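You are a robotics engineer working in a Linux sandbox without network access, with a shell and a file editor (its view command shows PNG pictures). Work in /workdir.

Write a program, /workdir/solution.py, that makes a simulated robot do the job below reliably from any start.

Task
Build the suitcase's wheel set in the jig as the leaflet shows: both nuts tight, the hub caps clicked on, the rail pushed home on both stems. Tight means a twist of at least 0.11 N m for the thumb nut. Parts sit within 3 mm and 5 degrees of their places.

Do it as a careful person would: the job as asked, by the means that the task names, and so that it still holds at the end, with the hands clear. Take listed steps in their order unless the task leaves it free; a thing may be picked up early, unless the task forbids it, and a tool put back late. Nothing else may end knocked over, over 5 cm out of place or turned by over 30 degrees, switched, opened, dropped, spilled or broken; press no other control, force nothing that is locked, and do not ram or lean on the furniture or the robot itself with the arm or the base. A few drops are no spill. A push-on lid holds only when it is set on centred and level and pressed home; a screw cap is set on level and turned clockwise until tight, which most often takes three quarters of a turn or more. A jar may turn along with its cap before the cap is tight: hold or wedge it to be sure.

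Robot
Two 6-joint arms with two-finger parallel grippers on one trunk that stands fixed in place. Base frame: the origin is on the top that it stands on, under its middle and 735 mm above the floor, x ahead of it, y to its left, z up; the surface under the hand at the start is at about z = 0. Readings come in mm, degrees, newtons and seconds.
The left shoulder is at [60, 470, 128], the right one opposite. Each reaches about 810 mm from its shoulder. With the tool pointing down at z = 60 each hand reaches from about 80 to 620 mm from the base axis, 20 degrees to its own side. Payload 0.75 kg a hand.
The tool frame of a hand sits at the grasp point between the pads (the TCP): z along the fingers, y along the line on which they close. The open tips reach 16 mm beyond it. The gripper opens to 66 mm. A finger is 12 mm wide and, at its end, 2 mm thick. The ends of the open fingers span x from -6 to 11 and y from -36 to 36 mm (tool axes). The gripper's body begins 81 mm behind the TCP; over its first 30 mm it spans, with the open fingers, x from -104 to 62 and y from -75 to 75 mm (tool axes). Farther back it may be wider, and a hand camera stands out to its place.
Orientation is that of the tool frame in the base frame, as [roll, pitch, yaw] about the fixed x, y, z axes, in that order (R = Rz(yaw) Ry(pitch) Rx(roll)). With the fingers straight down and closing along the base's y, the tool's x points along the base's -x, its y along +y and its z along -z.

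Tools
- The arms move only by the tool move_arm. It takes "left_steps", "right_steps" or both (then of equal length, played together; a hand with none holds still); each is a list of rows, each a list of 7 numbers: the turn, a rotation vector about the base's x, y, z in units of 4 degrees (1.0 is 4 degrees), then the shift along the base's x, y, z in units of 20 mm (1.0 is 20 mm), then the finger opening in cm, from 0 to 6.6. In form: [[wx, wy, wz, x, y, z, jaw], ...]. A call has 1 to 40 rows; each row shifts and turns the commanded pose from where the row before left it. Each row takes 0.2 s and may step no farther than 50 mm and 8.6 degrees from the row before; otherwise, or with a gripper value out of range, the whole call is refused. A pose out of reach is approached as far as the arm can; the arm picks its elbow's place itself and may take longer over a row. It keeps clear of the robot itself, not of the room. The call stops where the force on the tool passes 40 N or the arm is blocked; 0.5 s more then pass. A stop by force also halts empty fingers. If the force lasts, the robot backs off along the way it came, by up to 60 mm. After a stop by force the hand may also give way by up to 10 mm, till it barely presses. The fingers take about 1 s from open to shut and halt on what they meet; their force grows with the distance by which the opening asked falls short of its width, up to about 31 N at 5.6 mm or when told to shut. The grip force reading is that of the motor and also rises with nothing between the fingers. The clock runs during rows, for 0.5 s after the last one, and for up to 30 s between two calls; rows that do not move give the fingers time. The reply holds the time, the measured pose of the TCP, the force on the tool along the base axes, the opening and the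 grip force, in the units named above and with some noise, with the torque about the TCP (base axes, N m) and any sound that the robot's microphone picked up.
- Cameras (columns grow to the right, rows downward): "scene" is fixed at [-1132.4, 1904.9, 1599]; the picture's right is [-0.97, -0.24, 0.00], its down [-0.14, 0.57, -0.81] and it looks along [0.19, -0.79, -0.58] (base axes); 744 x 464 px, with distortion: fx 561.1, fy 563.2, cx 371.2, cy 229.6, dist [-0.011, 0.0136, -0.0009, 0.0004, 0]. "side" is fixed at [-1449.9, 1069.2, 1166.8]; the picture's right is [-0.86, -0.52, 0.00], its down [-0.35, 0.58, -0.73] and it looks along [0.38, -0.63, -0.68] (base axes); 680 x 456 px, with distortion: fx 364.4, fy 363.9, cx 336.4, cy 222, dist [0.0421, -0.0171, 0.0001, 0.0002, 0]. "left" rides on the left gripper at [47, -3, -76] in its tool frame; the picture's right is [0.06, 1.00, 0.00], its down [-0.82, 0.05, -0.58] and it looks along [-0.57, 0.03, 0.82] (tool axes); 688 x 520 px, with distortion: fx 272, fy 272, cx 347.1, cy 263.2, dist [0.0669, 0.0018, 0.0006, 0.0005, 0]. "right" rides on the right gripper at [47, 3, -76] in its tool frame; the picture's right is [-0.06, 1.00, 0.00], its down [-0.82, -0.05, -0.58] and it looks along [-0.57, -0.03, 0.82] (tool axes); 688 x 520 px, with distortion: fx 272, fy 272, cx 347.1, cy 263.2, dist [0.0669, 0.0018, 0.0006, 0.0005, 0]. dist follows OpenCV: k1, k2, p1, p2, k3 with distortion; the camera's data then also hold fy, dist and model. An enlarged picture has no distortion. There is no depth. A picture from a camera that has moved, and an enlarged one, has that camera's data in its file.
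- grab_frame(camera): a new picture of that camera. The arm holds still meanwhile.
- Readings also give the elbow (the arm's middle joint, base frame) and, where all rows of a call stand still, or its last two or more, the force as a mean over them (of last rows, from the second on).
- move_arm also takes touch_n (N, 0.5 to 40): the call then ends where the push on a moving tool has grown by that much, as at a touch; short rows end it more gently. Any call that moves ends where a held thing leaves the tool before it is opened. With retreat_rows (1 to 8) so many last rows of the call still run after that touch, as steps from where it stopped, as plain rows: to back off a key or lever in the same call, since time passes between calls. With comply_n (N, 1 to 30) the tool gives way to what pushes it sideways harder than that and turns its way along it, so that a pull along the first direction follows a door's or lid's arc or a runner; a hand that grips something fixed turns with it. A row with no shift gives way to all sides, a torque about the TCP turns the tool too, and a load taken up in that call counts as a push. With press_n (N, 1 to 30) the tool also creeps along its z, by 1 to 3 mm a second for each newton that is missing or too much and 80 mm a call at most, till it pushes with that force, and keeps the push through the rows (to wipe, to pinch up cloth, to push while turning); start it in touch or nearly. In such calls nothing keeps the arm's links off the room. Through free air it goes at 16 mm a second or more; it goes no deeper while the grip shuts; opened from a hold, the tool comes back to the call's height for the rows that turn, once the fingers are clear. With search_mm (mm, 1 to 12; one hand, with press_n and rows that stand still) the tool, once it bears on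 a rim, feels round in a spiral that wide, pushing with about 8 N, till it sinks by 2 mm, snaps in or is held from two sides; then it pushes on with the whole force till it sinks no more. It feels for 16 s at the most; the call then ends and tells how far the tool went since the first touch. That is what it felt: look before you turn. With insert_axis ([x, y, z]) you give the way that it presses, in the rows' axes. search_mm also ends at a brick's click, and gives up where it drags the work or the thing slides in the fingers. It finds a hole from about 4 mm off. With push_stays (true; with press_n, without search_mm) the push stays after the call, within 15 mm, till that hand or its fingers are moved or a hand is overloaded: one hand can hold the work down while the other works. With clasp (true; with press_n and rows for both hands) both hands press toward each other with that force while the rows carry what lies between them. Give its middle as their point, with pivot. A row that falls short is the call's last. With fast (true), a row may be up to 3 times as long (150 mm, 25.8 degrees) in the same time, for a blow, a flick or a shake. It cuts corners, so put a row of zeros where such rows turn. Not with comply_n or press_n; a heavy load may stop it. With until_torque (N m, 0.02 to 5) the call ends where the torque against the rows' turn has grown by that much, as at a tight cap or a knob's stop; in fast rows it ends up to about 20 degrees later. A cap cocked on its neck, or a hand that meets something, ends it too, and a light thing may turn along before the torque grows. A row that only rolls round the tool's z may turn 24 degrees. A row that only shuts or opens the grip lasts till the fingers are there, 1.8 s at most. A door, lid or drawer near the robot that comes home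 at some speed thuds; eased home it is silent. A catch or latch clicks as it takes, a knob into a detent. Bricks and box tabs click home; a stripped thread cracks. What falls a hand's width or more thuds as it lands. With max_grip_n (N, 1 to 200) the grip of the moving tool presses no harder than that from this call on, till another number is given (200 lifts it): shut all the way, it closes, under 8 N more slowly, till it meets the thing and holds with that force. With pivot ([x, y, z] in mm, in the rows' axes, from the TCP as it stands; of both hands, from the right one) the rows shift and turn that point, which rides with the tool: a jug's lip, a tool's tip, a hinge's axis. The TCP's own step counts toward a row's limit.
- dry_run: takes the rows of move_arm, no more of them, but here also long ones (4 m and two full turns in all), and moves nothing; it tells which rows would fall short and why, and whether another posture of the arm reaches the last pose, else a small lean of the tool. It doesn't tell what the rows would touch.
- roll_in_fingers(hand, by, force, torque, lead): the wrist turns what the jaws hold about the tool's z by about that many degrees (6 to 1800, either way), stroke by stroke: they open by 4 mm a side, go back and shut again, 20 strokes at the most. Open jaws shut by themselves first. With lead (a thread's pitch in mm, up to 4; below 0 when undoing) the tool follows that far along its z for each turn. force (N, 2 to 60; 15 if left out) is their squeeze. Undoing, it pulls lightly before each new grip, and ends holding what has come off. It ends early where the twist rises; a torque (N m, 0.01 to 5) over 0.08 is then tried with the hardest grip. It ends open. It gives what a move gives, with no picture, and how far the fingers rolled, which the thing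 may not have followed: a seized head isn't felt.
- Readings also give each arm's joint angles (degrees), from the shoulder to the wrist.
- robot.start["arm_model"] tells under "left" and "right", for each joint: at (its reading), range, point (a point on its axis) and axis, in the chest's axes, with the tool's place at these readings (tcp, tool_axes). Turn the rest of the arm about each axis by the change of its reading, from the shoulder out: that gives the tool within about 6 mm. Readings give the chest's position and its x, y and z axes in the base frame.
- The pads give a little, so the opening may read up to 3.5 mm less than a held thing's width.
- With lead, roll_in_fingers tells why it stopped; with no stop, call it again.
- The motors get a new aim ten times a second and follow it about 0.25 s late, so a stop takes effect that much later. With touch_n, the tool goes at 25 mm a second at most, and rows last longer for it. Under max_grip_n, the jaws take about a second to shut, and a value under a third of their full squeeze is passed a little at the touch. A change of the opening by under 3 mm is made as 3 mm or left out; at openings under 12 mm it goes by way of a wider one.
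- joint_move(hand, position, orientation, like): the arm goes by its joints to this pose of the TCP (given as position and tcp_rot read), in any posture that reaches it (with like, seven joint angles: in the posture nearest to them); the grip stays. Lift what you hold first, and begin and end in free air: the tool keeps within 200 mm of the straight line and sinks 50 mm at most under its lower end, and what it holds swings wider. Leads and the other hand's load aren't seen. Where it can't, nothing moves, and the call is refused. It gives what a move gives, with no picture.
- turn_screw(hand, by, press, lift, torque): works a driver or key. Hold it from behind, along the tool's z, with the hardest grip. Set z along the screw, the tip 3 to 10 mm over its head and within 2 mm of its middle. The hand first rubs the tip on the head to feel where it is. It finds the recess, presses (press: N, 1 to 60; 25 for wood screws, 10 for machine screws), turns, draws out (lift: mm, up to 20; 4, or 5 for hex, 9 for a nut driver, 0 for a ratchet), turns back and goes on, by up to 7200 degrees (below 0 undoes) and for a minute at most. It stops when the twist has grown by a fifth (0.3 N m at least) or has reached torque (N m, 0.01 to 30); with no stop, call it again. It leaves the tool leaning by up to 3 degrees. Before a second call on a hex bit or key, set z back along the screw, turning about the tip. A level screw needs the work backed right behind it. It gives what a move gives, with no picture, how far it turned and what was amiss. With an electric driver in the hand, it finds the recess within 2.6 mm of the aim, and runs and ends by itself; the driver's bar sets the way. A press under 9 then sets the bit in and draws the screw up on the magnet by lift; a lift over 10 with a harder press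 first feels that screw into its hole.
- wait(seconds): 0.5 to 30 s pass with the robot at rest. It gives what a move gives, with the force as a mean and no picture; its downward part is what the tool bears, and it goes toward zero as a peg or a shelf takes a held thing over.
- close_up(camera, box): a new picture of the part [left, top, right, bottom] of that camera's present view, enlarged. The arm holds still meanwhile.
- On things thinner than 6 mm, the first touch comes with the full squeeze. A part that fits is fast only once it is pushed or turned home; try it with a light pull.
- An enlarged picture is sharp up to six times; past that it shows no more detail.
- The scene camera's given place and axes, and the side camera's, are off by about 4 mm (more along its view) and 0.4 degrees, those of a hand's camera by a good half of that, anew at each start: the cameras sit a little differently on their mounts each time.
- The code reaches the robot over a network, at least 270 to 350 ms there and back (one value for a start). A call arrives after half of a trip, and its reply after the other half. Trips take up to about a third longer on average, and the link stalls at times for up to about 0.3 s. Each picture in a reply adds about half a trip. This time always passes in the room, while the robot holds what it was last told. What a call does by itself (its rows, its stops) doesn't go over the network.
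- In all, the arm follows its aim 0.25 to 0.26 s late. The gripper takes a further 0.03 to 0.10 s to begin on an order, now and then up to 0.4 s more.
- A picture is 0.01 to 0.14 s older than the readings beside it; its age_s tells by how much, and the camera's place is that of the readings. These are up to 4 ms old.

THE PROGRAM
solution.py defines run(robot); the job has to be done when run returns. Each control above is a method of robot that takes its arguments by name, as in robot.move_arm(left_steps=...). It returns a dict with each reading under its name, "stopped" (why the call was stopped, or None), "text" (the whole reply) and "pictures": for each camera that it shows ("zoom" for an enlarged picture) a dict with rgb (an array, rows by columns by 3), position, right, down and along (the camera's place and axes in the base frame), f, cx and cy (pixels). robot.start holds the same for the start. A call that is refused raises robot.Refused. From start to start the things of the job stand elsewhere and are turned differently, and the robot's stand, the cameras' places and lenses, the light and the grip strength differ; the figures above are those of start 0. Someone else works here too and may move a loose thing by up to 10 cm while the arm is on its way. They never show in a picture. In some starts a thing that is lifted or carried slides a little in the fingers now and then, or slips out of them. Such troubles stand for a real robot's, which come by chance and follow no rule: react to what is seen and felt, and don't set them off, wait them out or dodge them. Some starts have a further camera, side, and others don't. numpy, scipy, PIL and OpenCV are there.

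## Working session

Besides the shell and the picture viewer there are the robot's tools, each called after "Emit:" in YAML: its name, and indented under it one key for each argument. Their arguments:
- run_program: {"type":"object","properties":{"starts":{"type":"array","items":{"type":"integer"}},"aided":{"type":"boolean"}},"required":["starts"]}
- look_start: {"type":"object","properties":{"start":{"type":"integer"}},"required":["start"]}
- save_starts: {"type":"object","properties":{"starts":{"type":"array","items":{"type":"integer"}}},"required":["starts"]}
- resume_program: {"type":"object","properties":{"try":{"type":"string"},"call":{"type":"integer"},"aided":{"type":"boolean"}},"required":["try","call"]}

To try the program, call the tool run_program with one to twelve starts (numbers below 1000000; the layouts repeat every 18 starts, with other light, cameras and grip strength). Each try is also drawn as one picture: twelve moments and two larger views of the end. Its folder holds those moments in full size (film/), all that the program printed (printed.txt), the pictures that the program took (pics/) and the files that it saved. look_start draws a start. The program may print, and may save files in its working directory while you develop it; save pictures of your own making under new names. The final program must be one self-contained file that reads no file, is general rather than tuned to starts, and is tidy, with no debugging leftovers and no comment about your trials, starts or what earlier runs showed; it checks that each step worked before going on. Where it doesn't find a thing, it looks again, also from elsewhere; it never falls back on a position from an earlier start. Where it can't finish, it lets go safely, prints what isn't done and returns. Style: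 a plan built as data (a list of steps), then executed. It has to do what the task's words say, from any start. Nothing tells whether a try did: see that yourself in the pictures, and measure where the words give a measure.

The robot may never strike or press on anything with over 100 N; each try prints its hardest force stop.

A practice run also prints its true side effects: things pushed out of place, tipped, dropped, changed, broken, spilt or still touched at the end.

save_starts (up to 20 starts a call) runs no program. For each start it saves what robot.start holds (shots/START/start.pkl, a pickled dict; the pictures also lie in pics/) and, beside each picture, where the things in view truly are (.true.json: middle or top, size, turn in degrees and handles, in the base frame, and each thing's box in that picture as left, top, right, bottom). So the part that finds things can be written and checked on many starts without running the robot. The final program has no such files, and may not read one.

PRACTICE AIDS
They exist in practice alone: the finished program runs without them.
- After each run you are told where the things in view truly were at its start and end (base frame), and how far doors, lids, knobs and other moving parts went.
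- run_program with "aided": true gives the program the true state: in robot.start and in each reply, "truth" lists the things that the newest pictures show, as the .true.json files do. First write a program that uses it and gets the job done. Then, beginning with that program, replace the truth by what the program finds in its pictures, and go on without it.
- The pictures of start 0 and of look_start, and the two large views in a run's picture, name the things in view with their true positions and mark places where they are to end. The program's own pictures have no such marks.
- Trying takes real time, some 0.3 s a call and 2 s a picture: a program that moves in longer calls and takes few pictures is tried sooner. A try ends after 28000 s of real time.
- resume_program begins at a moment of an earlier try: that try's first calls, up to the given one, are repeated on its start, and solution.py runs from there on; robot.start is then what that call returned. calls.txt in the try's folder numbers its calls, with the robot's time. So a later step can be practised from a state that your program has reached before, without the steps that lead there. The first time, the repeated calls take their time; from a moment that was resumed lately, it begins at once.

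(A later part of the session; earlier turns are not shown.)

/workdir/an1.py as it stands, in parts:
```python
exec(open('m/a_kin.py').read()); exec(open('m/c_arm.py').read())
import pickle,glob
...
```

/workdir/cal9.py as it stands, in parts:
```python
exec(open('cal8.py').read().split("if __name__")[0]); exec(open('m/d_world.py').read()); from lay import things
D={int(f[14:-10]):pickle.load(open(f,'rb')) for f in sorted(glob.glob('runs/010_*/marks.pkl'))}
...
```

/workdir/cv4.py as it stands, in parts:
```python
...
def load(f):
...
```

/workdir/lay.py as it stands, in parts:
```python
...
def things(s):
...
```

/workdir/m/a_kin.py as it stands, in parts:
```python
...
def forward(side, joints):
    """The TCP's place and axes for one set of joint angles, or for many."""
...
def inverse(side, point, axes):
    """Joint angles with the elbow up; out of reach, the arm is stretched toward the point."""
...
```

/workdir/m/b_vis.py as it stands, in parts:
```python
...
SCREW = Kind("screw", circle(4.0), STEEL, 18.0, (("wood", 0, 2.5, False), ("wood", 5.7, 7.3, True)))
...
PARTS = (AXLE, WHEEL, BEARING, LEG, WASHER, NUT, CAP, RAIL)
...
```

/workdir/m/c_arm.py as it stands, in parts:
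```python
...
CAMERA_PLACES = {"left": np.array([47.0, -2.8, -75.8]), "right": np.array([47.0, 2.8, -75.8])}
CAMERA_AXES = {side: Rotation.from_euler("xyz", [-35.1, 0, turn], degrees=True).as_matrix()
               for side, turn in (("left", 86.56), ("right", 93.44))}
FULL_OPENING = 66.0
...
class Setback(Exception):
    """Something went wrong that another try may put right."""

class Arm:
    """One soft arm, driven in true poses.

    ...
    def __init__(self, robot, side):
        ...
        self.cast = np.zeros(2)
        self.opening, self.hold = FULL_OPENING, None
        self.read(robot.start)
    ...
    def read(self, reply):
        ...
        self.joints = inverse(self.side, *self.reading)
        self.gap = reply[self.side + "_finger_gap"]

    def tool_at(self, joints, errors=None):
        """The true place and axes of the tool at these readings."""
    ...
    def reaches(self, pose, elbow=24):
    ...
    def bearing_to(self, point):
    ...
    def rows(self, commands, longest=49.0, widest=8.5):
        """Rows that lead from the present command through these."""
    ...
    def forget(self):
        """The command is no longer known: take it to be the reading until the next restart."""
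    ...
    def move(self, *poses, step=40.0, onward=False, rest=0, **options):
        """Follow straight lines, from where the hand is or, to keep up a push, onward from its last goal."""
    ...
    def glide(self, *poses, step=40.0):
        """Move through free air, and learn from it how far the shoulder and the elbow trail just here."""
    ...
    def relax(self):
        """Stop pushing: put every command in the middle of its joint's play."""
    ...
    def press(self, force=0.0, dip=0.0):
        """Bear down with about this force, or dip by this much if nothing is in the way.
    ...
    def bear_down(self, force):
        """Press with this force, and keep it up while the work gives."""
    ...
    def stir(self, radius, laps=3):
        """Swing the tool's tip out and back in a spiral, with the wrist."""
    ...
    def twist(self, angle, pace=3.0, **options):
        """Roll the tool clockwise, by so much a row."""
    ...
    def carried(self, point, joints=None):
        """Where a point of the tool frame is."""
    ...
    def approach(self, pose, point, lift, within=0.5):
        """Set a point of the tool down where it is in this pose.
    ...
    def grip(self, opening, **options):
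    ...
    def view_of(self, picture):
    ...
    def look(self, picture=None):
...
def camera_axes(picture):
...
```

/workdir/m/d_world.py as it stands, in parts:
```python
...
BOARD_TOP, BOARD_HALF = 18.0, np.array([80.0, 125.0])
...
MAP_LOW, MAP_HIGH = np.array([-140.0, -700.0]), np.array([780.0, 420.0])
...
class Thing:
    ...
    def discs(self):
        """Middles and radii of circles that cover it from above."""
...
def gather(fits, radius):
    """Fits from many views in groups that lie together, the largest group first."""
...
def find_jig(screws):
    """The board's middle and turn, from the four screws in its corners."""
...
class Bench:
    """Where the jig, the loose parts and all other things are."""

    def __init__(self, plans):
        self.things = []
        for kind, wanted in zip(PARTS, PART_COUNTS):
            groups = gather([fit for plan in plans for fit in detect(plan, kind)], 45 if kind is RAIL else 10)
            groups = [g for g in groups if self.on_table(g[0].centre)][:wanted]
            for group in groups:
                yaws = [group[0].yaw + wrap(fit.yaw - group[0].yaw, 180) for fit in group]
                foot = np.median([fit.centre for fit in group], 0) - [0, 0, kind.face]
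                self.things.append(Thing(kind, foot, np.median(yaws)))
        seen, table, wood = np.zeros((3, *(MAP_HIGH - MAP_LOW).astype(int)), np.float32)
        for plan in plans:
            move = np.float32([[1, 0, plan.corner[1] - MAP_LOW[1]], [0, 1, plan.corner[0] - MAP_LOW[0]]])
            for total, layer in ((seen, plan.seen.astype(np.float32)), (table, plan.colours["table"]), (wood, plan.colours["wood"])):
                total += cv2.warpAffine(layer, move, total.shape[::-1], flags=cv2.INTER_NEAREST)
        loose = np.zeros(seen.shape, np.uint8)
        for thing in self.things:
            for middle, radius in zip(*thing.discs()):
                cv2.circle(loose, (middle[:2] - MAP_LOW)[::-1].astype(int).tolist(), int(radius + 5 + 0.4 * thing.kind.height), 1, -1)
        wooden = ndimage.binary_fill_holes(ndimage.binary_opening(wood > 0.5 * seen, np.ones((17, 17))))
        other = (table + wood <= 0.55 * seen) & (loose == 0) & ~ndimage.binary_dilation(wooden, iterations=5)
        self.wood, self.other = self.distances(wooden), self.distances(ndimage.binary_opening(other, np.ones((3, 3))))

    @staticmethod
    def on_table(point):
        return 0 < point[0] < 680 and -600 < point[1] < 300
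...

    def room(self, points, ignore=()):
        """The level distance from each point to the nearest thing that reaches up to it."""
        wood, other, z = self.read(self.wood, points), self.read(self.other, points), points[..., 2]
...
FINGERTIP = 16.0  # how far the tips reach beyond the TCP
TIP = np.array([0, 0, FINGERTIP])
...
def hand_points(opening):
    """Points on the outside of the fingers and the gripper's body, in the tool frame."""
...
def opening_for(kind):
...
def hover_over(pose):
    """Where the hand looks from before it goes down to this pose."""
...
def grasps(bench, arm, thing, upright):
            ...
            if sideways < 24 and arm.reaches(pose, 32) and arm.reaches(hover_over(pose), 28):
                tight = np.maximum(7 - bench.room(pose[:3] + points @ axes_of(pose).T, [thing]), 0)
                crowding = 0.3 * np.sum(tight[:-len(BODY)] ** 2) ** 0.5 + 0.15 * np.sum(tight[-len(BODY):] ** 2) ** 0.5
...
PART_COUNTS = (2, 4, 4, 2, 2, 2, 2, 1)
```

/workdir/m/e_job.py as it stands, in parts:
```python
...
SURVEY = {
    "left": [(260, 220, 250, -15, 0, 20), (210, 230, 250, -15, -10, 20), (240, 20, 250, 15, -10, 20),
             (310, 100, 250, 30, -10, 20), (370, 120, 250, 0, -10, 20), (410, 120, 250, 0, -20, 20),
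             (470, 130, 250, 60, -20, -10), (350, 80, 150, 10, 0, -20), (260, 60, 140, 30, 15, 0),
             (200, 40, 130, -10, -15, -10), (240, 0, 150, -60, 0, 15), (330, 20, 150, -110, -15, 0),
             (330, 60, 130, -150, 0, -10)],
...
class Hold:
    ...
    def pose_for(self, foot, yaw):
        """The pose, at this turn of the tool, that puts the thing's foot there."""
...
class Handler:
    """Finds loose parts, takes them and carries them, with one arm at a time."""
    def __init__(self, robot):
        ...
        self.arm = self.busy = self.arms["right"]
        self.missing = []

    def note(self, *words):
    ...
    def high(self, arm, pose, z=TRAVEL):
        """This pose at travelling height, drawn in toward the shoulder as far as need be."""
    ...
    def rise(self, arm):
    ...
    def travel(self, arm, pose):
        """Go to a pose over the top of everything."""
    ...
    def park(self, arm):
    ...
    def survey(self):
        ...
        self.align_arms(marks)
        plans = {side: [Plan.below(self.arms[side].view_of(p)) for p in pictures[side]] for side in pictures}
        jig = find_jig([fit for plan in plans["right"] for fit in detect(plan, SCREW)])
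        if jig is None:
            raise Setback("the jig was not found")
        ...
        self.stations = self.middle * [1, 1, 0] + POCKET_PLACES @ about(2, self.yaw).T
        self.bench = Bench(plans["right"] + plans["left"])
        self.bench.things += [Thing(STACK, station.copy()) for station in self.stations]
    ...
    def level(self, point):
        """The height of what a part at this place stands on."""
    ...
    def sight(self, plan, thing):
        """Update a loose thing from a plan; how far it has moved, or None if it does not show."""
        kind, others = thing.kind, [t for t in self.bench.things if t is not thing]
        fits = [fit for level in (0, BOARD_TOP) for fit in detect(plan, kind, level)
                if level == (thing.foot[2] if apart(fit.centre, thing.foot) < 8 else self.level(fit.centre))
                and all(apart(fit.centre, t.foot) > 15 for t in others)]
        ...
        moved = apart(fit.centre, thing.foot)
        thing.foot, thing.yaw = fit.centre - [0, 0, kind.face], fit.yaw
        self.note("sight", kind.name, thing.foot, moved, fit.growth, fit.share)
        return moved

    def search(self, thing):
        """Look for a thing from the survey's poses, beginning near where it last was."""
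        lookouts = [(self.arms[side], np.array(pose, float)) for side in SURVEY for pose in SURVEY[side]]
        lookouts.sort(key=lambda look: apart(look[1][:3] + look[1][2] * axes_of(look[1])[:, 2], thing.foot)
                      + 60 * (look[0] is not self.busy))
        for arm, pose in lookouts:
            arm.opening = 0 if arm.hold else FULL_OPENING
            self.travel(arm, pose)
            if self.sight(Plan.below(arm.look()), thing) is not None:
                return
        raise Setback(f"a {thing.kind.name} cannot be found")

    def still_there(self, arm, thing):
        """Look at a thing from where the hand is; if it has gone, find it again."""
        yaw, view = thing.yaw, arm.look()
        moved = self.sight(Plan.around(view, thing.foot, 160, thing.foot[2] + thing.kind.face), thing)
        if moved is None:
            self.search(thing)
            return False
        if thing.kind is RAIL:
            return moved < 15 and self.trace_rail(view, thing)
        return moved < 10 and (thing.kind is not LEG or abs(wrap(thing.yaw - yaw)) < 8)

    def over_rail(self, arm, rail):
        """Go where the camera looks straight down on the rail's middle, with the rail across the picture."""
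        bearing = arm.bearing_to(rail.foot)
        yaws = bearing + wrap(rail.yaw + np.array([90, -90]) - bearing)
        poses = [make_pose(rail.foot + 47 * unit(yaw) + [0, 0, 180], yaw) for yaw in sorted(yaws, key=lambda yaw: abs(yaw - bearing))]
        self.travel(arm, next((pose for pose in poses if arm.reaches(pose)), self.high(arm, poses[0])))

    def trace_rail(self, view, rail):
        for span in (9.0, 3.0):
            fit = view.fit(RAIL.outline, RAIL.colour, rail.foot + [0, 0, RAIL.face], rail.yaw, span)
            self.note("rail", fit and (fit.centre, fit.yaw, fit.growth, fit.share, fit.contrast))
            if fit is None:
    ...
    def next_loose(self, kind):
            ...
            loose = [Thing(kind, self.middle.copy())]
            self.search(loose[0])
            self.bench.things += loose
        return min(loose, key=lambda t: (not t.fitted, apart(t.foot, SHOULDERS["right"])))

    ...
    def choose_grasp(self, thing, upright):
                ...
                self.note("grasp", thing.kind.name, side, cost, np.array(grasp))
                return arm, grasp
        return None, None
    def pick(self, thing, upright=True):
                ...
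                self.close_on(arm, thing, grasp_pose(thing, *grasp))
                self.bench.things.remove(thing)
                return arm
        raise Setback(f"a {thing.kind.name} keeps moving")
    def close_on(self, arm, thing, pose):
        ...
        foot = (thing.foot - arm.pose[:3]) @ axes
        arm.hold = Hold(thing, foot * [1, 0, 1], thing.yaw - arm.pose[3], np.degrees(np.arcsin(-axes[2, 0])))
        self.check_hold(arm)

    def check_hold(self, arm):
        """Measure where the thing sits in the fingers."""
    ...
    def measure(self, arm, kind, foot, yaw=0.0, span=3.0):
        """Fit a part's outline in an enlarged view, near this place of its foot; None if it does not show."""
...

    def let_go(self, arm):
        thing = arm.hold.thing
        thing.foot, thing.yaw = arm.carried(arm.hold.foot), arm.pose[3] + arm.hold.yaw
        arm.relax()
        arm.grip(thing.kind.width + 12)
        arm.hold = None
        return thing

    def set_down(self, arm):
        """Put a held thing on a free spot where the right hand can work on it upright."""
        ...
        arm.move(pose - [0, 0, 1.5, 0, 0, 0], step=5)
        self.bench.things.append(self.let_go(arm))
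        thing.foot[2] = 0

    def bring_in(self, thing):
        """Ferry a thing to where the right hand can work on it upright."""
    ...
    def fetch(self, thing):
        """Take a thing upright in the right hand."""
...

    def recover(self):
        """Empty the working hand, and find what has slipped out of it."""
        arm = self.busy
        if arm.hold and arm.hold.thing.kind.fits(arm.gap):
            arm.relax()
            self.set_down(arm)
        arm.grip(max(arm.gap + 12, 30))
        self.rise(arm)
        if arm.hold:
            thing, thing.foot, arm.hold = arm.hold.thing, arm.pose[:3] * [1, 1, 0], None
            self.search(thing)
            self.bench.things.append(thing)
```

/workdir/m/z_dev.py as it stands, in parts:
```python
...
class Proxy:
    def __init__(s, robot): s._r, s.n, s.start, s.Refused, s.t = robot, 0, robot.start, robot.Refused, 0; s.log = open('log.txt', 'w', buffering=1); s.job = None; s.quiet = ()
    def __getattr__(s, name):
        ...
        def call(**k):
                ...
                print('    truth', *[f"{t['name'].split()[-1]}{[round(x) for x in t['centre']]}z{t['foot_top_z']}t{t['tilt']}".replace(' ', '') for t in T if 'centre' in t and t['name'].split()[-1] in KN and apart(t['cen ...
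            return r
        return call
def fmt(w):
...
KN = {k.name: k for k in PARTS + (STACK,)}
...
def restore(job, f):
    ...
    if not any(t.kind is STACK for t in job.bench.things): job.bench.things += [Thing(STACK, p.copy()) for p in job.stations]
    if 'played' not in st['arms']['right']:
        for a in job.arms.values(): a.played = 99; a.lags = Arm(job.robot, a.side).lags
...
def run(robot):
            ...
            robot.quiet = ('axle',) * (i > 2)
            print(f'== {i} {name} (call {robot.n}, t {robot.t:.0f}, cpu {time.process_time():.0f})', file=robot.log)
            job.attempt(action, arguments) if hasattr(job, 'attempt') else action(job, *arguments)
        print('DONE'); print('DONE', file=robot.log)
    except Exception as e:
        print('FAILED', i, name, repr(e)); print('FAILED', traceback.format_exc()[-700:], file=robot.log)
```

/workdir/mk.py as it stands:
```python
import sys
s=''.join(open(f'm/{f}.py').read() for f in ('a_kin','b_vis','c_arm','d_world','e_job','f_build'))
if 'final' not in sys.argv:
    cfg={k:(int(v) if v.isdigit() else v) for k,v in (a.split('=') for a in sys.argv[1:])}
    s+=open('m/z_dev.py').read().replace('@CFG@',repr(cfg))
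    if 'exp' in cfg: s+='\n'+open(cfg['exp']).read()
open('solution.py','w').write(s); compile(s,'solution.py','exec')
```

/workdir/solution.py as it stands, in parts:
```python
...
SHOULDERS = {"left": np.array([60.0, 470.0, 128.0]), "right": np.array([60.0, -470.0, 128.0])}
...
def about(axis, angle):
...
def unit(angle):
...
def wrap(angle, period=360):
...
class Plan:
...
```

```bash
cd /workdir; cp -r m m_bak1; python - <<'E'
def sub(f, old, new):
    s=open(f).read(); assert s.count(old)==1, (f, old, s.count(old)); open(f,'w').write(s.replace(old,new))
f='m/c_arm.py'
sub(f,'''class Arm:
    """One soft''','''class Impasse(Exception):
    """The job cannot go on."""


class Arm:
    """One soft''')
sub(f,'self.opening, self.hold = FULL_OPENING, None','self.opening, self.hold, self.snapped = FULL_OPENING, None, False')
sub(f,'''        self.gap = reply[self.side + "_finger_gap"]
''','''        self.gap = reply[self.side + "_finger_gap"]
        self.snapped |= "heard: snap" in reply.get("text", "")
''')
f='m/d_world.py'
sub(f,'''                self.things.append(Thing(kind, foot, np.median(yaws)))
''','''                self.things.append(Thing(kind, foot, np.median(yaws)))
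        self.things.sort(key=lambda thing: apart(thing.foot, SHOULDERS["right"]))
''')
sub(f,'''    @staticmethod
    def on_table(point):''','''    def put(self, thing):
        """List a thing as the next of its kind to be used."""
        self.things = [thing] + self.others(thing)

    def others(self, thing, beyond=-1.0):
        return [t for t in self.things if t is not thing and apart(t.foot, thing.foot) > beyond]

    def strike(self, thing):
        self.things = self.others(thing)

    @staticmethod
    def on_table(point):''')
sub(f,'''    def room(self, points, ignore=()):
        """The level distance from each point to the nearest thing that reaches up to it."""''','''    def room(self, points, besides=None):
        """The level distance from each point to the nearest thing that reaches up to it."""''')
sub(f,'''        for thing in self.things:
            if thing not in ignore:
                middles, radii = thing.discs()
                gap = (apart(points[..., None, :], middles) - radii).min(-1)
                room = np.minimum(room, np.where(z < thing.foot[2] + thing.kind.height + 4, gap, np.inf))
''','''        for thing in self.others(besides, 8) if besides else self.things:
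            middles, radii = thing.discs()
            gap = (apart(points[..., None, :], middles) - radii).min(-1)
            room = np.minimum(room, np.where(z < thing.foot[2] + thing.kind.height + 4, gap, np.inf))
''')
sub(f,'axes_of(pose).T, [thing]), 0)','axes_of(pose).T, thing), 0)')
f='m/e_job.py'
sub(f,'''        self.missing = []
''','')
sub(f,'''        kind, others = thing.kind, [t for t in self.bench.things if t is not thing]
        fits = [fit for level in (0, BOARD_TOP) for fit in detect(plan, kind, level)
''','''        kind, others = thing.kind, self.bench.others(thing, 8)
        fits = [fit for level in {0, BOARD_TOP, thing.foot[2]} for fit in detect(plan, kind, level)
''')
sub(f,'''        thing.foot, thing.yaw = fit.centre - [0, 0, kind.face], fit.yaw
''','''        thing.foot, thing.yaw = np.append(fit.centre[:2], round(fit.centre[2] - kind.face, 3)), fit.yaw
''')
a=open(f).read(); i=a.index('    def search(self, thing):'); j=a.index('    def over_rail(')
open(f,'w').write(a[:i]+'''    def search(self, thing):
        """Look for a thing from all round its last place, then from the survey's poses; how far it has moved."""
        near = [(arm, make_pose([*thing.foot[:2], 175] + 60 * unit(arm.bearing_to(thing.foot) + turn), arm.bearing_to(thing.foot) + turn))
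                for turn in (0, 100, -100, 160) for arm in [self.busy]]
        near = [(arm, pose) for arm, pose in near if arm.reaches(pose, 28) and self.roomy(arm, pose)]
        far = sorted(((self.arms[side], np.array(pose, float)) for side in SURVEY for pose in SURVEY[side]),
                     key=lambda look: apart(look[1][:3] + look[1][2] * axes_of(look[1])[:, 2], thing.foot) + 120 * (look[0] is not self.busy))
        for arm, pose in near + far:
            arm.opening = 0 if arm.hold else FULL_OPENING
            self.travel(arm, pose)
            moved = self.sight(Plan.below(arm.look()), thing)
            if moved is not None:
                return moved
        raise Impasse(f"a {thing.kind.name} cannot be found")

    def roomy(self, arm, pose):
        """Whether the hand is well clear of the robot and of all that stands on the table."""
        hand = pose[:3] + hand_points(FULL_OPENING) @ axes_of(pose).T
        return min(apart(pose, (0, 0)), apart(pose, SHOULDERS[arm.side])) > 200 and self.bench.room(hand).min() > 10

    def still_there(self, arm, thing):
        """Look at a thing from where the hand is; if it has gone, find it again."""
        here, yaw, view = arm.pose, thing.yaw, arm.look()
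        moved = self.sight(Plan.around(view, thing.foot, 160, thing.foot[2] + thing.kind.face), thing)
        if moved is None:
            moved = self.search(thing)
            if moved > 3 or thing.kind is RAIL:
                return False
            self.travel(arm, here)
        if thing.kind is RAIL:
            return moved < 15 and self.trace_rail(view, thing)
        return moved < 10 and (thing.kind is not LEG or abs(wrap(thing.yaw - yaw)) < 8)

'''+a[j:])
sub(f,'''            self.search(loose[0])
            self.bench.things += loose
        return min(loose, key=lambda t: (not t.fitted, apart(t.foot, SHOULDERS["right"])))''','''            self.search(loose[0])
            self.bench.put(loose[0])
        return loose[0]''')
sub(f,'''                self.bench.things.remove(thing)
                return arm''','''                return arm''')
sub(f,'''np.degrees(np.arcsin(-axes[2, 0])))
        self.check_hold(arm)''','''np.degrees(np.arcsin(-axes[2, 0])))
        self.bench.strike(thing)
        self.check_hold(arm)''')
sub(f,'''        thing.foot, thing.yaw = arm.carried(arm.hold.foot), arm.pose[3] + arm.hold.yaw
        arm.relax()
        arm.grip(thing.kind.width + 12)
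        arm.hold = None
        return thing''','''        thing.foot, thing.yaw = np.append(arm.carried(arm.hold.foot)[:2], level), arm.pose[3] + arm.hold.yaw
        arm.relax()
        arm.grip(thing.kind.width + 12)
        arm.hold = None
        self.bench.put(thing)
        return thing''')
sub(f,'def let_go(self, arm):','def let_go(self, arm, level):')
sub(f,'''        self.bench.things.append(self.let_go(arm))
        thing.foot[2] = 0
''','''        self.let_go(arm, 0.0)
''')
a=open(f).read(); i=a.index('    def recover(self):')
open(f,'w').write(a[:i]+'''    def recover(self):
        """Empty the working hand and lift it clear; what has slipped out of it is looked for where it fell."""
        arm = self.busy
        if arm.hold:
            thing = arm.hold.thing
            if thing.kind.fits(arm.grip(0)):
                self.set_down(arm)
            else:
                thing.foot, arm.hold = np.append(arm.pose[:2], self.level(arm.pose[:3])), None
                self.bench.put(thing)
        arm.grip(max(arm.gap + 12, 30), max_grip_n=200)
        self.rise(arm)

    def withdraw(self):
        """Leave the bench with both hands empty and clear."""
        for _ in range(3):
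            try:
                self.recover()
                return self.park(self.busy)
            except (Setback, self.robot.Refused):
                self.busy.forget()


''')
E
cat > m/f_build.py <<'E'
# ---------------------------------------------------------------- building

AXLE_FOOT = 12.0  # heights of each part's foot in the finished set
AXLE_TIP = AXLE_FOOT + AXLE.height
LOWER_WHEEL, LEG_SEAT, UPPER_WHEEL, WASHER_SEAT, NUT_SEAT, CAP_SEAT = 20.0, 33.0, 46.0, 59.0, 63.5, 63.0
RAIL_HOME = np.array([-62.0, -11.5, BOARD_TOP])  # from midway between the axles, in the jig's axes
STEM_LENGTH = 26.0
STROKE = 310.0  # how far the wrist turns a nut at a time
TIGHT = 0.18  # N m at the wrist: the nut's twist, the wrist's friction and a margin


class Job(Handler):
    """The steps of the build, all done with the right hand."""

    def attempt(self, action, arguments, tries=6):
        for count in range(tries):
            try:
                if count:
                    self.recover()
                return action(self, *arguments)
            except (Setback, self.robot.Refused) as setback:
                self.note("SETBACK", setback)
                trouble = setback
        raise Impasse(trouble)

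    # -- fitting a held part

    def height(self):
        return self.arm.carried(self.arm.hold.foot)[2]

    def engage(self, place, rim, yaws, stir=0.0):
        """Set the held thing on a rim, trying each turn of the tool, until it goes a little way in."""
        arm, hold, kind = self.arm, self.arm.hold, self.arm.hold.thing.kind
        for attempt, yaw in enumerate(yaws):
            target = np.array([*place[:2], rim - 0.5]) + (attempt > 1 and not stir) * unit(180 + 100 * (attempt - 2))
            self.travel(arm, hold.pose_for([*target[:2], rim + 20], yaw))
            self.check_hold(arm)
            if kind is LEG:
                yaw += wrap(self.yaw - hold.yaw - yaw)
            arm.approach(hold.pose_for(target, yaw), hold.foot, 5)
            self.note("engaged", arm.carried(hold.foot) - target)
            arm.press(dip=5)
            self.note("dipped", arm.carried(hold.foot) - target)
            if stir and self.height() > rim - 2.5:
                arm.stir(stir)
                self.note("stirred", arm.carried(hold.foot) - target)
            if kind is AXLE:
                for angle in (11, -22, 11):
                    if self.height() > rim - 4.5:
                        arm.press(dip=8)
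                        arm.twist(angle)
                        self.note("twisted", arm.carried(hold.foot) - target)
            if self.height() < rim - (4.5 if kind is AXLE else 2.5):
                return
            arm.relax()
            arm.move(hold.pose_for([*target[:2], rim + 20], yaw), step=8)
        raise Setback(f"the {kind.name} does not go in")

    def sink(self, foot, force=0.0):
        """Go straight on down to this height of the foot and bear on it; how much too high the foot stays."""
        arm = self.arm
        arm.move(at_height(arm.goal, foot - (axes_of(arm.goal) @ arm.hold.foot)[2]), step=5, onward=True)
        if force:
            arm.press(force)
        self.note("sunk", foot, "excess", self.height() - foot, "off", (arm.pose - arm.goal)[[0, 1, 3, 4, 5]], np.round(arm.reply["right_contact_force"]))
        return self.height() - foot

    def press_on(self, top, *forces, until=lambda: False):
        """Press on a point with the fingertips."""
        arm, pose = self.arm, make_pose(top + TIP, self.arm.pose[3])
        arm.opening = 12.0
        self.travel(arm, pose + [0, 0, 12, 0, 0, 0])
        arm.approach(pose, TIP, 5)
        for force in forces:
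            if not until():
                arm.bear_down(force)
                self.note("pressed", force, arm.pose - pose, np.round(arm.reply["right_contact_force"]))
        arm.relax()
        arm.move(arm.pose + [0, 0, 12, 0, 0, 0], step=8)

    # -- checking a fitted part

    def inspect(self, kind, station, seat):
        """Where a part's foot is at a station, from two views; None if it does not show there."""
        arm, expected = self.arm, at_height(self.stations[station], seat)
        above = make_pose((*expected[:2], max(seat + kind.face + 30, AXLE_TIP + FINGERTIP + 14)), arm.pose[3])
        if apart(arm.pose, above) < 12:
            arm.move(at_height(arm.pose, above[2]), step=15)
        else:
            self.travel(arm, above)
        arm.opening, system, sums = FULL_OPENING, np.zeros((3, 3)), np.zeros(3)
        for shift in (-10, 38):
            arm.move(above + [*shift * unit(above[3]), 0, 0, 0], step=25, rest=2)
            fit = self.measure(arm, kind, expected, self.yaw, 4.0)
            if fit is None or kind is BEARING and fit.contrast < 15:
                return None
            eye = self.view.place - [0, 0, kind.face]
            ray = (fit.centre - eye) / np.linalg.norm(fit.centre - eye)
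            across = np.eye(3) - np.outer(ray, ray)
            system, sums = system + across, sums + across @ eye
        foot = np.linalg.solve(system, sums)
        self.note("inspect", kind.name, foot - expected, fit.yaw - self.yaw)
        return foot

    def confirm(self, thing, station, seat, seen_by=None, slack=3.5):
        """See that a part sits on its seat, and take it off the list of loose things."""
        foot = self.inspect(seen_by or thing.kind, station, seat)
        if foot is None:
            raise Setback(f"the {thing.kind.name} is not in its place")
        if foot[2] - seat > slack:
            thing.foot = foot
            raise Setback(f"the {thing.kind.name} is not down on its seat")
        self.bench.strike(thing)
        return foot

    # -- the steps

    def seat_axle(self, station):
        self.fetch(self.next_loose(AXLE))
        self.engage(self.stations[station], BOARD_TOP, self.yaw + np.array([0, 30, 15, 45, 0, 30, 15, 45]), stir=3)
        self.sink(AXLE_FOOT, 4)
        self.stations[station, :2] = self.confirm(self.let_go(self.arm, AXLE_FOOT), station, AXLE_FOOT)[:2]

    def slide_on(self, kind, station, seat):
        """Slide a wheel, a leg or a washer down an axle."""
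        arm, hold = self.arm, self.fetch(self.next_loose(kind))
        yaw = 40 + wrap(self.yaw - hold.yaw - 40) if kind is LEG else self.yaw
        self.engage(self.stations[station], AXLE_TIP, [yaw] * 6)
        for foot in np.append(np.arange(AXLE_TIP - 12, seat + 6, -14), seat + 1):
            if self.sink(foot) > 4:
                arm.stir(2, 2)
        thing = self.let_go(arm, seat)
        if kind is WASHER:
            if self.inspect(BEARING, station, UPPER_WHEEL) is not None:
                raise Setback("the washer does not cover the bearing")
            return self.bench.strike(thing)
        foot = self.confirm(thing, station, seat, BEARING if kind is WHEEL else kind)
        if apart(foot, self.stations[station]) < 2:
            self.stations[station, :2] += 0.5 * (foot - self.stations[station])[:2]

    def start_bearing(self, wheel):
        """Take a bearing and push it a little way into a wheel that lies on the table."""
        arm = self.arm
        if self.choose_grasp(wheel, True)[0] is None:
            self.bring_in(wheel)
        hold = self.fetch(self.next_loose(BEARING))
        for _ in range(3):
            grasp = self.choose_grasp(wheel, True)[1]
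            if grasp is None:
                break
            self.travel(arm, self.high(arm, hold.pose_for(wheel.foot + 35 * unit(grasp[0]) + [0, 0, 60], grasp[0]), 0))
            if self.still_there(arm, wheel):
                self.engage(wheel.foot, wheel.foot[2] + WHEEL.height, [grasp[0]] * 4, stir=1.5)
                self.sink(wheel.foot[2] + 6, 10)
                return self.let_go(arm, wheel.foot[2])
        raise Setback("the wheel has been moved")

    def press_bearing(self):
        """Press a bearing home in a wheel."""
        arm, wheel = self.arm, self.next_loose(WHEEL)
        bearing = None if wheel.fitted else self.start_bearing(wheel)
        for _ in range(5):
            arm.opening = FULL_OPENING
            self.travel(arm, make_pose(wheel.foot + [0, 0, 50], arm.pose[3]))
            hub = self.measure(arm, WHEEL, wheel.foot, span=4.0)
            if hub is None:
                self.search(wheel)
                continue
            wheel.foot, proud = hub.centre, self.pride(hub.centre)
            wheel.fitted = proud is not None
            if not wheel.fitted:
                raise Setback("the bearing is not in the wheel")
            if bearing:
                self.bench.strike(bearing)
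            if proud < 1.2:
                return
            self.press_on(wheel.foot + [0, 0, BEARING.height + proud], 22)
        raise Setback("the bearing does not go home")

    def pride(self, foot):
        """How far the bearing stands too high in the wheel that was just measured; None if there is none."""
        fits = [self.view.fit(BEARING.outline, BEARING.colour, foot + [0, 0, BEARING.face + rise], 0.0, 2.0) for rise in (0, 4, 8)]
        fits = [fit for fit in fits if fit and fit.share > 0.5 and fit.contrast > 15]
        if not fits:
            return None
        best = max(fits, key=lambda fit: fit.share * fit.contrast)
        ray = best.centre - self.view.place
        top = self.view.place + ray * ((foot - self.view.place)[:2] @ ray[:2]) / (ray[:2] @ ray[:2])
        self.note("pride", top - foot - [0, 0, BEARING.face], best.growth, best.share, best.contrast)
        return top[2] - foot[2] - BEARING.face

    def screw_nut(self, station):
        """Set a nut on its thread and turn it, stroke by stroke, until it holds the twist."""
        arm, place, nut = self.arm, self.stations[station], self.next_loose(NUT)
        start = make_pose((*place[:2], NUT_SEAT + 4 + FINGERTIP), arm.bearing_to(place) + STROKE / 2)
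        if apart(nut.foot, place) > 6:
            self.fetch(nut)
            self.engage(place, AXLE_TIP + 0.5, [start[3]] * 6)
            self.sink(AXLE_TIP - 4)
            arm.twist(STROKE, 8.4)
            self.let_go(arm, NUT_SEAT + 3)
        else:
            arm.opening = opening_for(NUT)
            self.travel(arm, start + [0, 0, 20, 0, 0, 0])
        for _ in range(14):
            arm.twist(arm.pose[3] - start[3], 8.4)
            for _ in range(3):
                if np.linalg.norm(arm.pose[:3] - start[:3]) > 1.8:
                    arm.approach(start, TIP, 2, 0.8)
            if not NUT.fits(arm.grip(0, max_grip_n=20)):
                self.recover()
                self.search(nut)
                raise Setback("the nut is not on its thread")
            arm.twist(STROKE, 8.4, until_torque=0.1)
            self.note("stroke", arm.pose - start, arm.gap, arm.reply["right_wrist_torque"][2])
            tight = arm.reply["stopped"] and self.holds_twist()
            arm.relax()
            arm.grip(opening_for(NUT), max_grip_n=200)
            if tight:
                return self.confirm(nut, station, NUT_SEAT, slack=2.5)
        raise Setback("the nut does not get tight")

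    def holds_twist(self):
        """Creep on clockwise; whether the twist rises to that of a tight nut."""
        arm, twists = self.arm, []
        while arm.joints[5] < STROKE / 2 + 6 and len(twists) < 14:
            arm.twist(3, 1.5)
            twists.append(arm.reply["right_wrist_torque"][2])
            if len(twists) >= 3 and not 0.07 < np.mean(twists[-3:]) < TIGHT:
                break
        self.note("creep", np.array(twists))
        return len(twists) >= 3 and np.mean(twists[-3:]) >= TIGHT

    def click_cap(self, station):
        """Set a cap on a nut and press on it until it snaps."""
        arm, place, cap = self.arm, self.stations[station], self.next_loose(CAP)
        if apart(cap.foot, place) > 6:
            self.fetch(cap)
            arm.snapped = False
            self.engage(place, NUT_SEAT + NUT.height, [self.yaw] * 4, stir=1.5)
            self.sink(CAP_SEAT + 2, 3)
            self.let_go(arm, CAP_SEAT + 3)
            arm.move(arm.pose + [0, 0, 22, 0, 0, 0], step=10)
        self.press_on(at_height(place, CAP_SEAT + CAP.height + 3), 10, 17, 23, until=lambda: arm.snapped)
        if arm.snapped:
            return self.bench.strike(cap)
        if self.inspect(CAP, station, CAP_SEAT) is None:
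            self.search(cap)
        self.confirm(cap, station, CAP_SEAT, slack=1.5)

    def rail_place(self, short, aside=0.0):
        """The rail's foot when it stands this far short of home."""
        return self.stations.mean(0) + about(2, self.yaw) @ (RAIL_HOME + [-short, aside, 0])

    def rail_error(self, foot):
        return (foot - self.rail_place(0)) @ about(2, self.yaw)

    def stand_rail(self):
        """Stand the rail on the board behind the stems."""
        arm = self.arm
        hold = arm.hold or self.fetch(self.next_loose(RAIL))
        bearing = arm.bearing_to(self.middle)
        pose = hold.pose_for(self.rail_place(STEM_LENGTH + 10), bearing + wrap(self.yaw + 90 - hold.yaw - bearing, 180))
        self.travel(arm, hover_over(pose))
        arm.glide(pose + [0, 0, 15, 0, 0, 0], step=20)
        arm.approach(pose - [0, 0, 0.5, 0, 0, 0], hold.foot, 5)
        self.let_go(arm, BOARD_TOP)

    def push_rail(self):
        """Slide the rail over the board, onto both stems and up against their collars."""
        arm, rail = self.arm, self.next_loose(RAIL)
        hold = self.fetch(rail)
        error = self.rail_error(rail.foot)
        if not -60 < error[0] < 6 or abs(error[1]) > 12 or abs(wrap(rail.yaw - self.yaw - 90, 180)) > 10:
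            self.stand_rail()
            raise Setback("the rail was not behind the stems")
        yaw = arm.pose[3] + wrap(self.yaw + 90 - rail.yaw, 180)
        for aside in (0, 0, 1.5, -1.5, 3, -3):
            if self.rail_error(arm.carried(hold.foot))[0] < 5 - STEM_LENGTH:
                for short in (STEM_LENGTH + 7, STEM_LENGTH + 2, STEM_LENGTH - 10):
                    arm.move(hold.pose_for(self.rail_place(short, aside), yaw), step=2, onward=short < STEM_LENGTH + 7, rest=2)
                    self.note("push", short, self.rail_error(arm.carried(hold.foot)), arm.pose[3:], np.round(arm.reply["right_contact_force"]))
        if self.rail_error(arm.carried(hold.foot))[0] > 5 - STEM_LENGTH:
            arm.move(hold.pose_for(self.rail_place(-13), yaw), step=2, onward=True, rest=3)
            self.note("pushed", self.rail_error(arm.carried(hold.foot)), arm.pose[3:], np.round(arm.reply["right_contact_force"]))
        self.let_go(arm, BOARD_TOP)
        self.over_rail(arm, rail)
        if not self.trace_rail(arm.look(), rail):
            raise Setback("the rail does not show")
        ends = [self.rail_error(rail.foot + end * unit(rail.yaw))[0] for end in (-75, 75)]
        self.note("rail ends", ends, self.rail_error(rail.foot))
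        if min(ends) < -2.2:
            raise Setback("the rail is not home")


BOTH = (0, 1)
PLAN = [("survey the bench", Job.survey, ())]
PLAN += [(f"axle {n + 1} in its pocket", Job.seat_axle, (n,)) for n in BOTH]
for n in BOTH:
    PLAN += [(f"lower bearing {n + 1}", Job.press_bearing, ()), (f"lower wheel {n + 1}", Job.slide_on, (WHEEL, n, LOWER_WHEEL))]
PLAN += [(f"leg {n + 1}", Job.slide_on, (LEG, n, LEG_SEAT)) for n in BOTH]
for n in BOTH:
    PLAN += [(f"upper bearing {n + 1}", Job.press_bearing, ()), (f"upper wheel {n + 1}", Job.slide_on, (WHEEL, n, UPPER_WHEEL))]
PLAN += [(f"washer {n + 1}", Job.slide_on, (WASHER, n, WASHER_SEAT)) for n in BOTH]
PLAN += [(f"thumb nut {n + 1}", Job.screw_nut, (n,)) for n in BOTH]
PLAN += [(f"hub cap {n + 1}", Job.click_cap, (n,)) for n in BOTH]
PLAN += [("rail behind the stems", Job.stand_rail, ()), ("rail home", Job.push_rail, ())]


def run(robot):
    job = Job(robot)
    for done, (_, action, arguments) in enumerate(PLAN):
        try:
            job.attempt(action, arguments)
        except Impasse as trouble:
            print(f"Stopped: {trouble}. Not done: {', '.join(step[0] for step in PLAN[done:])}.")
            break
    else:
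        print("The wheel set is built.")
    job.withdraw()
E
python - <<'E'
s=open('/workdir/m/z_dev.py').read()
s=s.replace("        print('DONE'); print('DONE', file=robot.log)\n","        print('DONE'); print('DONE', file=robot.log); job.withdraw()\n")
s=s.replace("    if 'played' not in","    for a in job.arms.values(): a.__dict__.setdefault('snapped', False)\n    if 'played' not in")
s=s.replace("file=robot.log)\n    except Exception as e:","file=robot.log)\n    except Exception as e:")
open('/workdir/m/z_dev.py','w').write(s)
E
python mk.py; python -m pyflakes solution.py 2>/dev/null | head; grep -n "heard" runs/030_start0/log.txt | head -3; python - <<'E'
import pickle
s=pickle.load(open(__import__('glob').glob('/workdir/shots/*/start.pkl')[0],'rb')); print(list(s.keys()))
E
```

```text
103:  #944 move_arm: heard: snap
131:  #995 move_arm: heard: snap
['stopped', 'text', 't', 'left_position', 'left_tcp_rot', 'left_contact_force', 'left_wrist_torque', 'left_finger_gap', 'left_finger_force', 'left_joint angles', 'left_elbow', 'right_position', 'right_tcp_rot', 'right_contact_force', 'right_wrist_torque', 'right_finger_gap', 'right_finger_force', 'right_joint angles', 'right_elbow', 'chest position', 'chest axes', 'pictures', 'arm_model']
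```

```bash
cd /workdir; python - <<'E'
def sub(f, old, new):
    s=open(f).read(); assert s.count(old)==1, (f, old, s.count(old)); open(f,'w').write(s.replace(old,new))
sub('m/e_job.py','self.bench.others(thing, 8)\n','self.bench.others(thing, -1 if thing.foot[2] in (0, BOARD_TOP) else 8)\n')
sub('m/z_dev.py','''            return r
''','''            if r.get('truth') and name in ('grab_frame', 'close_up'):
                T = r['truth']; T = T.get('things', T) if isinstance(T, dict) else T
                odd = [f"{t['name'].split()[-1]}{[round(x) for x in t['centre']]}z{t['foot_top_z']}t{t['tilt']}".replace(' ', '') for t in T if 'centre' in t and t['name'].split()[-1] in KN and t['name'].split()[0] in ('wheel', 'suitcase', 'castor', 'thumb', 'hub') and t.get('tilt', 0) > 6]
                if odd and odd != s.odd: print(f'  TILTED {s.n}', *odd, file=s.log); s.odd = odd
            return r
''')
sub('m/z_dev.py','s.job = None;','s.job = None; s.odd = None;')
sub('m/z_dev.py',"print('FAILED', i, name, repr(e));","print('FAILED', i, name, repr(e)[:150]);")
E
python mk.py
```

```text
(no output)
```

Emit:
run_program:
  starts: [19,20,21,22,23,24,25,26]
  aided: true

```text
start 19: the simulator could not run this start; take another

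start 20: the simulator could not run this start; take another

start 21: the simulator could not run this start; take another

start 22: the simulator could not run this start; take another

start 23: the simulator could not run this start; take another

start 24: the simulator could not run this start; take another

start 25: the simulator could not run this start; take another

start 26: the simulator could not run this start; take another
```

```bash
cd /workdir; ls runs | tail -10; for d in runs/032*; do echo $d; ls $d; tail -3 $d/log.txt | cut -c1-200; tail -1 $d/calls.txt; done; free -m
```

```text
030_start0
031_start0
032_start19
032_start20
032_start21
032_start22
032_start23
032_start24
032_start25
032_start26
runs/032_start19
log.txt
moves.txt
pics
printed.txt
solution.py
32 calibrated left 51 0.03 [ 0. -0.67 -0.4 -1.03 1.43 -4.18 2.6 0.38 -3.3 -0.07 -0.16 -0.08 0.98]
86 calibrated right 82 0.05 [-0.19 0.01 -0.47 2.95 -0.61 -2.26 0.17 3.6 -0.45 -0.35 -0.04 0.23 0.3 ]
86 aligned [ 1.19 -0.71] 231
runs/032_start20
log.txt
moves.txt
pics
printed.txt
solution.py
32 calibrated left 41 0.04 [ 0.02 0.05 0.38 2.07 -0.62 -2.08 -4.57 1.79 5.13 -0.16 -0.12 0.17 -0.35]
86 calibrated right 94 0.04 [-0.05 0.01 -0.38 -1.18 -0.74 1.73 -2.19 3.25 1.62 0.28 -0.11 -0.15 0.21]
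86 aligned [-0.67 0.89] 208
runs/032_start21
log.txt
moves.txt
pics
printed.txt
solution.py
32 calibrated left 36 0.03 [ 0.03 -0.07 0.08 -3.62 0.76 -2.59 -1.62 1.21 1.35 -0.15 0.18 -0.26 0.05]
86 calibrated right 87 0.04 [-0.08 -0.35 -0.06 -0.16 2.72 2.38 -2.35 -1.68 2.23 -0.14 0.06 -0.17 0.39]
86 aligned [ 1. -0.65] 118
runs/032_start22
log.txt
moves.txt
pics
printed.txt
solution.py
32 calibrated left 45 0.02 [ 0. -0.02 -0.07 -0.64 1.11 1.68 -1.66 0.15 -0.46 0.41 -0.13 -0.05 0.17]
86 calibrated right 74 0.04 [ 0.01 0.42 0.27 0.9 -2.05 2.97 -2.62 0.61 1.07 0.08 0. 0.07 -0.52]
86 aligned [0.89 0.16] 149
runs/032_start23
log.txt
moves.txt
pics
printed.txt
solution.py
32 calibrated left 30 0.03 [ 0.01 -0.2 0.27 4.51 0.61 -3.96 -0.78 -2.54 2.93 -0.18 -0.09 0.5 -0.13]
86 calibrated right 92 0.03 [ 0. -0.21 -0.13 -0.69 -1.23 0.11 -3.61 -0.22 -2.51 0. -0.12 -0.16 0.36]
86 aligned [-1.36 1.12] 90
runs/032_start24
log.txt
moves.txt
pics
printed.txt
solution.py
32 calibrated left 46 0.03 [-0.03 -0.09 -0.15 -0.62 -0.94 -4.13 -1.15 -1.33 -0.74 -0.12 -0.08 0. 0.29]
86 calibrated right 98 0.04 [-0.03 -0.18 -0.33 -3.29 0.39 -2.2 0.93 0.18 -0.06 -0.09 -0.34 -0.27 0.37]
86 aligned [-0.28 1.06] 258
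runs/032_start25
log.txt
moves.txt
pics
printed.txt
solution.py
32 calibrated left 43 0.03 [ 0. 0.29 -0.43 -1.33 1.43 -1.43 -1.55 -3.07 -0.67 -0.17 -0.24 -0.03 0.11]
86 calibrated right 91 0.03 [-0.01 0.3 -0.08 2.42 0.01 -1.43 0.58 -0.33 -1.56 0.14 -0.03 0.1 -0.26]
86 aligned [ 0.99 -0.84] 194
runs/032_start26
log.txt
moves.txt
pics
printed.txt
solution.py
32 calibrated left 47 0.03 [-0.02 -0.54 -0.24 -1.62 -2.5 -0.35 -1.14 -0.2 -0.17 0.04 0.13 0.37 0.45]
86 calibrated right 97 0.04 [ 0.01 -0.03 0.16 0.61 -0.31 -0.8 1.64 3.99 -1.9 0.26 0.17 0.04 -0.03]
86 aligned [ 0.17 -1.2 ] 251
               total        used        free      shared  buff/cache   available
Mem:            3984         308        3736          13         127        3676
Swap:              0           0           0tail: cannot open 'runs/032_start19/calls.txt' for reading: No such file or directory
tail: cannot open 'runs/032_start20/calls.txt' for reading: No such file or directory
tail: cannot open 'runs/032_start21/calls.txt' for reading: No such file or directory
tail: cannot open 'runs/032_start22/calls.txt' for reading: No such file or directory
tail: cannot open 'runs/032_start23/calls.txt' for reading: No such file or directory
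tail: cannot open 'runs/032_start24/calls.txt' for reading: No such file or directory
tail: cannot open 'runs/032_start25/calls.txt' for reading: No such file or directory
tail: cannot open 'runs/032_start26/calls.txt' for reading: No such file or directory
```

```bash
cd /workdir; dmesg 2>/dev/null | grep -i -E "oom|killed" | tail -5; cat runs/032_start19/printed.txt | tail -5; ls runs/032_start19/pics | head -5; cat runs/032_start19/pics/$(ls runs/032_start19/pics | grep json | head -1); ls -la --time-style=full-iso runs/032_start*/log.txt | cut -c30-; ps aux | grep -c python
```

```text
000_left.json
000_left.png
000_right.json
000_right.png
000_scene.json
{"position": [243.2, 6.9, 300.0], "right": [-0.0591, 0.9981, 0.0159], "down": [0.82, 0.0395, 0.571], "along": [0.5692, 0.0469, -0.8209], "f": 272.0, "cx": 347.1, "cy": 263.2, "fy": 272.0, "dist": [0.0669, 0.0018, 0.0006, 0.0005, 0], "model": "radial", "age_s": 0.035}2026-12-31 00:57:15.841145086 +0000 runs/032_start19/log.txt
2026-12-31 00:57:20.797145295 +0000 runs/032_start20/log.txt
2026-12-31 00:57:36.829145971 +0000 runs/032_start21/log.txt
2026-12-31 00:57:05.405144646 +0000 runs/032_start22/log.txt
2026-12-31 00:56:58.853144369 +0000 runs/032_start23/log.txt
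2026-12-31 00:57:40.445146124 +0000 runs/032_start24/log.txt
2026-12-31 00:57:30.581145708 +0000 runs/032_start25/log.txt
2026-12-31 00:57:31.221145735 +0000 runs/032_start26/log.txt
2
```

```bash
cd /workdir; cat > off.py <<'E'
"""offline survey replay from a run folder: python off.py runs/DIR"""
import sys, glob, json, os, resource, time, pickle, re
src=''.join(open(f'/workdir/m/{f}.py').read() for f in ('a_kin','b_vis','c_arm','d_world','e_job','f_build'))
exec(compile(src,'sol','exec'))
cv2.setNumThreads(1)
np.set_printoptions(precision=2,suppress=True,linewidth=200)
def load(f):
    d=json.load(open(f[:-4]+'.json')); d={k:(np.array(v) if isinstance(v,list) else v) for k,v in d.items()}; d['rgb']=cv2.imread(f)[...,::-1].copy(); return d
def pics(run,side):
    return sorted([f for f in glob.glob(f'{run}/pics/*_{side}.png') if not os.path.basename(f).startswith('000')],key=lambda p:int(os.path.basename(p).split('_')[0]))
class Fake:
    Refused=KeyError
    def __init__(s,run):
        s.start=pickle.load(open(glob.glob('/workdir/shots/*/start.pkl')[0],'rb'))
        s.files={side:pics(run,side) for side in ('left','right')}
        s.rows={side:[l.split() for l in open(run+'/moves.txt') if l.startswith(side)] for side in s.files}
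        s.calls={side:[] for side in s.files}
def offline(run):
    r=Fake(run); job=Job(r)
    Handler.note=lambda s,*w: print(*w)
    grabs={'left':None,'right':None}
    state={'i':{'left':0,'right':0}}
    # the reading at each picture: the last move before the picture's call
    ns={side:sorted({int(x[1]) for x in r.rows[side]}) for side in r.files}
    def travel(arm,pose):
        p=load(r.files[arm.side][state['i'][arm.side]]); state['i'][arm.side]+=1; state['p']=p
        u,_,v=np.linalg.svd(camera_axes(p)); ax=u@v@CAMERA_AXES[arm.side].T
        q=inverse(arm.side,p['position']-ax@CAMERA_PLACES[arm.side],ax)
        Q=np.array([x[8:14] for x in r.rows[arm.side][:200]],float); k=np.abs(Q-q).sum(1).argmin()
        arm.joints=Q[k]; arm.reading=forward(arm.side,Q[k])
    job.travel=travel; Arm.restart=lambda s,p:None; Arm.picture=lambda s:state['p']
    job.survey(); return job
if __name__=='__main__':
    print('base',resource.getrusage(0).ru_maxrss//1024)
    offline(sys.argv[1]); print('MB',resource.getrusage(0).ru_maxrss//1024,'cpu',time.process_time())
E
python off.py runs/032_start19
```

```text
base 91
calibrated left 51 0.029995393789033483 [ 0.   -0.67 -0.4  -1.03  1.43 -4.17  2.6   0.38 -3.3  -0.07 -0.16 -0.08  0.98]
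calibrated right 82 0.05073830242156419 [-0.19  0.01 -0.47  2.95 -0.61 -2.26  0.17  3.6  -0.46 -0.35 -0.04  0.23  0.3 ]
aligned [ 1.18 -0.7 ] 231
jig [ 339.37 -171.81   18.  ] -0.09608941593761292 [('nut', 101.0, -327.0), ('cap', 158.0, -274.0), ('axle', 227.0, -325.0), ('rail', 86.0, -177.0), ('washer', 358.0, -429.0), ('washer', 356.0, -367.0), ('wheel', 135.0, -102.0), ('cap', 433.0, -389.0), ('axle', 417.0, -325.0), ('wheel', 130.0, -14.0), ('bearing', 483.0, -228.0), ('nut', 485.0, -169.0), ('wheel', 253.0, 38.0), ('wheel', 326.0, 52.0), ('bearing', 454.0, -9.0), ('leg', 463.0, 50.0), ('bearing', 372.0, 166.0), ('bearing', 560.0, 102.0), ('leg', 496.0, 154.0), ('castor', 380.0, -241.0), ('castor', 380.0, -91.0)]
MB 597 cpu 43.312974601
```

```bash
cd /workdir; python - <<'E'
def sub(f, old, new):
    s=open(f).read(); assert s.count(old)==1, (f, old, s.count(old)); open(f,'w').write(s.replace(old,new))
f='m/d_world.py'
s=open(f).read(); i=s.index('    def __init__(self, plans):'); j=s.index('        loose = np.zeros(seen.shape')
open(f,'w').write(s[:i]+'''    def __init__(self, plans):
        self.things, fits = [], {kind: [] for kind in PARTS}
        seen, table, wood = np.zeros((3, *(MAP_HIGH - MAP_LOW).astype(int)), np.float32)
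        for plan in plans:
            for kind in PARTS:
                fits[kind] += detect(plan, kind)
            move = np.float32([[1, 0, plan.corner[1] - MAP_LOW[1]], [0, 1, plan.corner[0] - MAP_LOW[0]]])
            for total, layer in ((seen, plan.seen.astype(np.float32)), (table, plan.colours["table"]), (wood, plan.colours["wood"])):
                total += cv2.warpAffine(layer, move, total.shape[::-1], flags=cv2.INTER_NEAREST)
        for kind, wanted in zip(PARTS, PART_COUNTS):
            groups = [g for g in gather(fits[kind], 45 if kind is RAIL else 10) if self.on_table(g[0].centre)]
            for group in groups[:wanted]:
                yaws = [group[0].yaw + wrap(fit.yaw - group[0].yaw, 180) for fit in group]
                foot = np.median([fit.centre for fit in group], 0) - [0, 0, kind.face]
                self.things.append(Thing(kind, foot, np.median(yaws)))
        self.things.sort(key=lambda thing: apart(thing.foot, SHOULDERS["right"]))
'''+s[j:])
f='m/e_job.py'
sub(f,'''        plans = {side: [Plan.below(self.arms[side].view_of(p)) for p in pictures[side]] for side in pictures}
        jig = find_jig([fit for plan in plans["right"] for fit in detect(plan, SCREW)])
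''','''
        def plans(*sides):
            return (Plan.below(self.arms[side].view_of(picture)) for side in sides for picture in pictures[side])

        jig = find_jig([fit for plan in plans("right") for fit in detect(plan, SCREW)])
''')
sub(f,'Bench(plans["right"] + plans["left"])','Bench(plans("right", "left"))')
E
python off.py runs/032_start19 | tail -2 | cut -c1-300;  python off.py runs/032_start23 | tail -2
```

```text
jig [ 339.37 -171.81   18.  ] -0.09608941593761292 [('nut', 101.0, -327.0), ('cap', 158.0, -274.0), ('axle', 227.0, -325.0), ('rail', 86.0, -177.0), ('washer', 358.0, -429.0), ('washer', 356.0, -367.0), ('wheel', 135.0, -102.0), ('cap', 433.0, -389.0), ('axle', 417.0, -325.0), ('wheel', 130.0, -14.0
MB 259 cpu 43.688579067
jig [ 335.21 -170.98   18.  ] 0.9236279425858914 [('nut', 227.0, -474.0), ('cap', 234.0, -407.0), ('bearing', 221.0, -304.0), ('axle', 274.0, -341.0), ('cap', 100.0, -217.0), ('bearing', 334.0, -347.0), ('washer', 361.0, -428.0), ('washer', 371.0, -490.0), ('rail', 202.0, -174.0), ('wheel', 105.0, -76.0), ('nut', 467.0, -341.0), ('axle', 464.0, -230.0), ('bearing', 483.0, -178.0), ('leg', 322.0, -9.0), ('wheel', 171.0, 79.0), ('wheel', 487.0, -103.0), ('leg', 437.0, 2.0), ('wheel', 267.0, 140.0), ('bearing', 361.0, 154.0), ('castor', 377.0, -239.0), ('castor', 374.0, -89.0)]
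MB 258 cpu 42.844920637
```

```bash
cd /workdir; python mk.py; rm -rf runs/032_start2[0-2] runs/032_start2[4-6]
```

```text
(no output)
```

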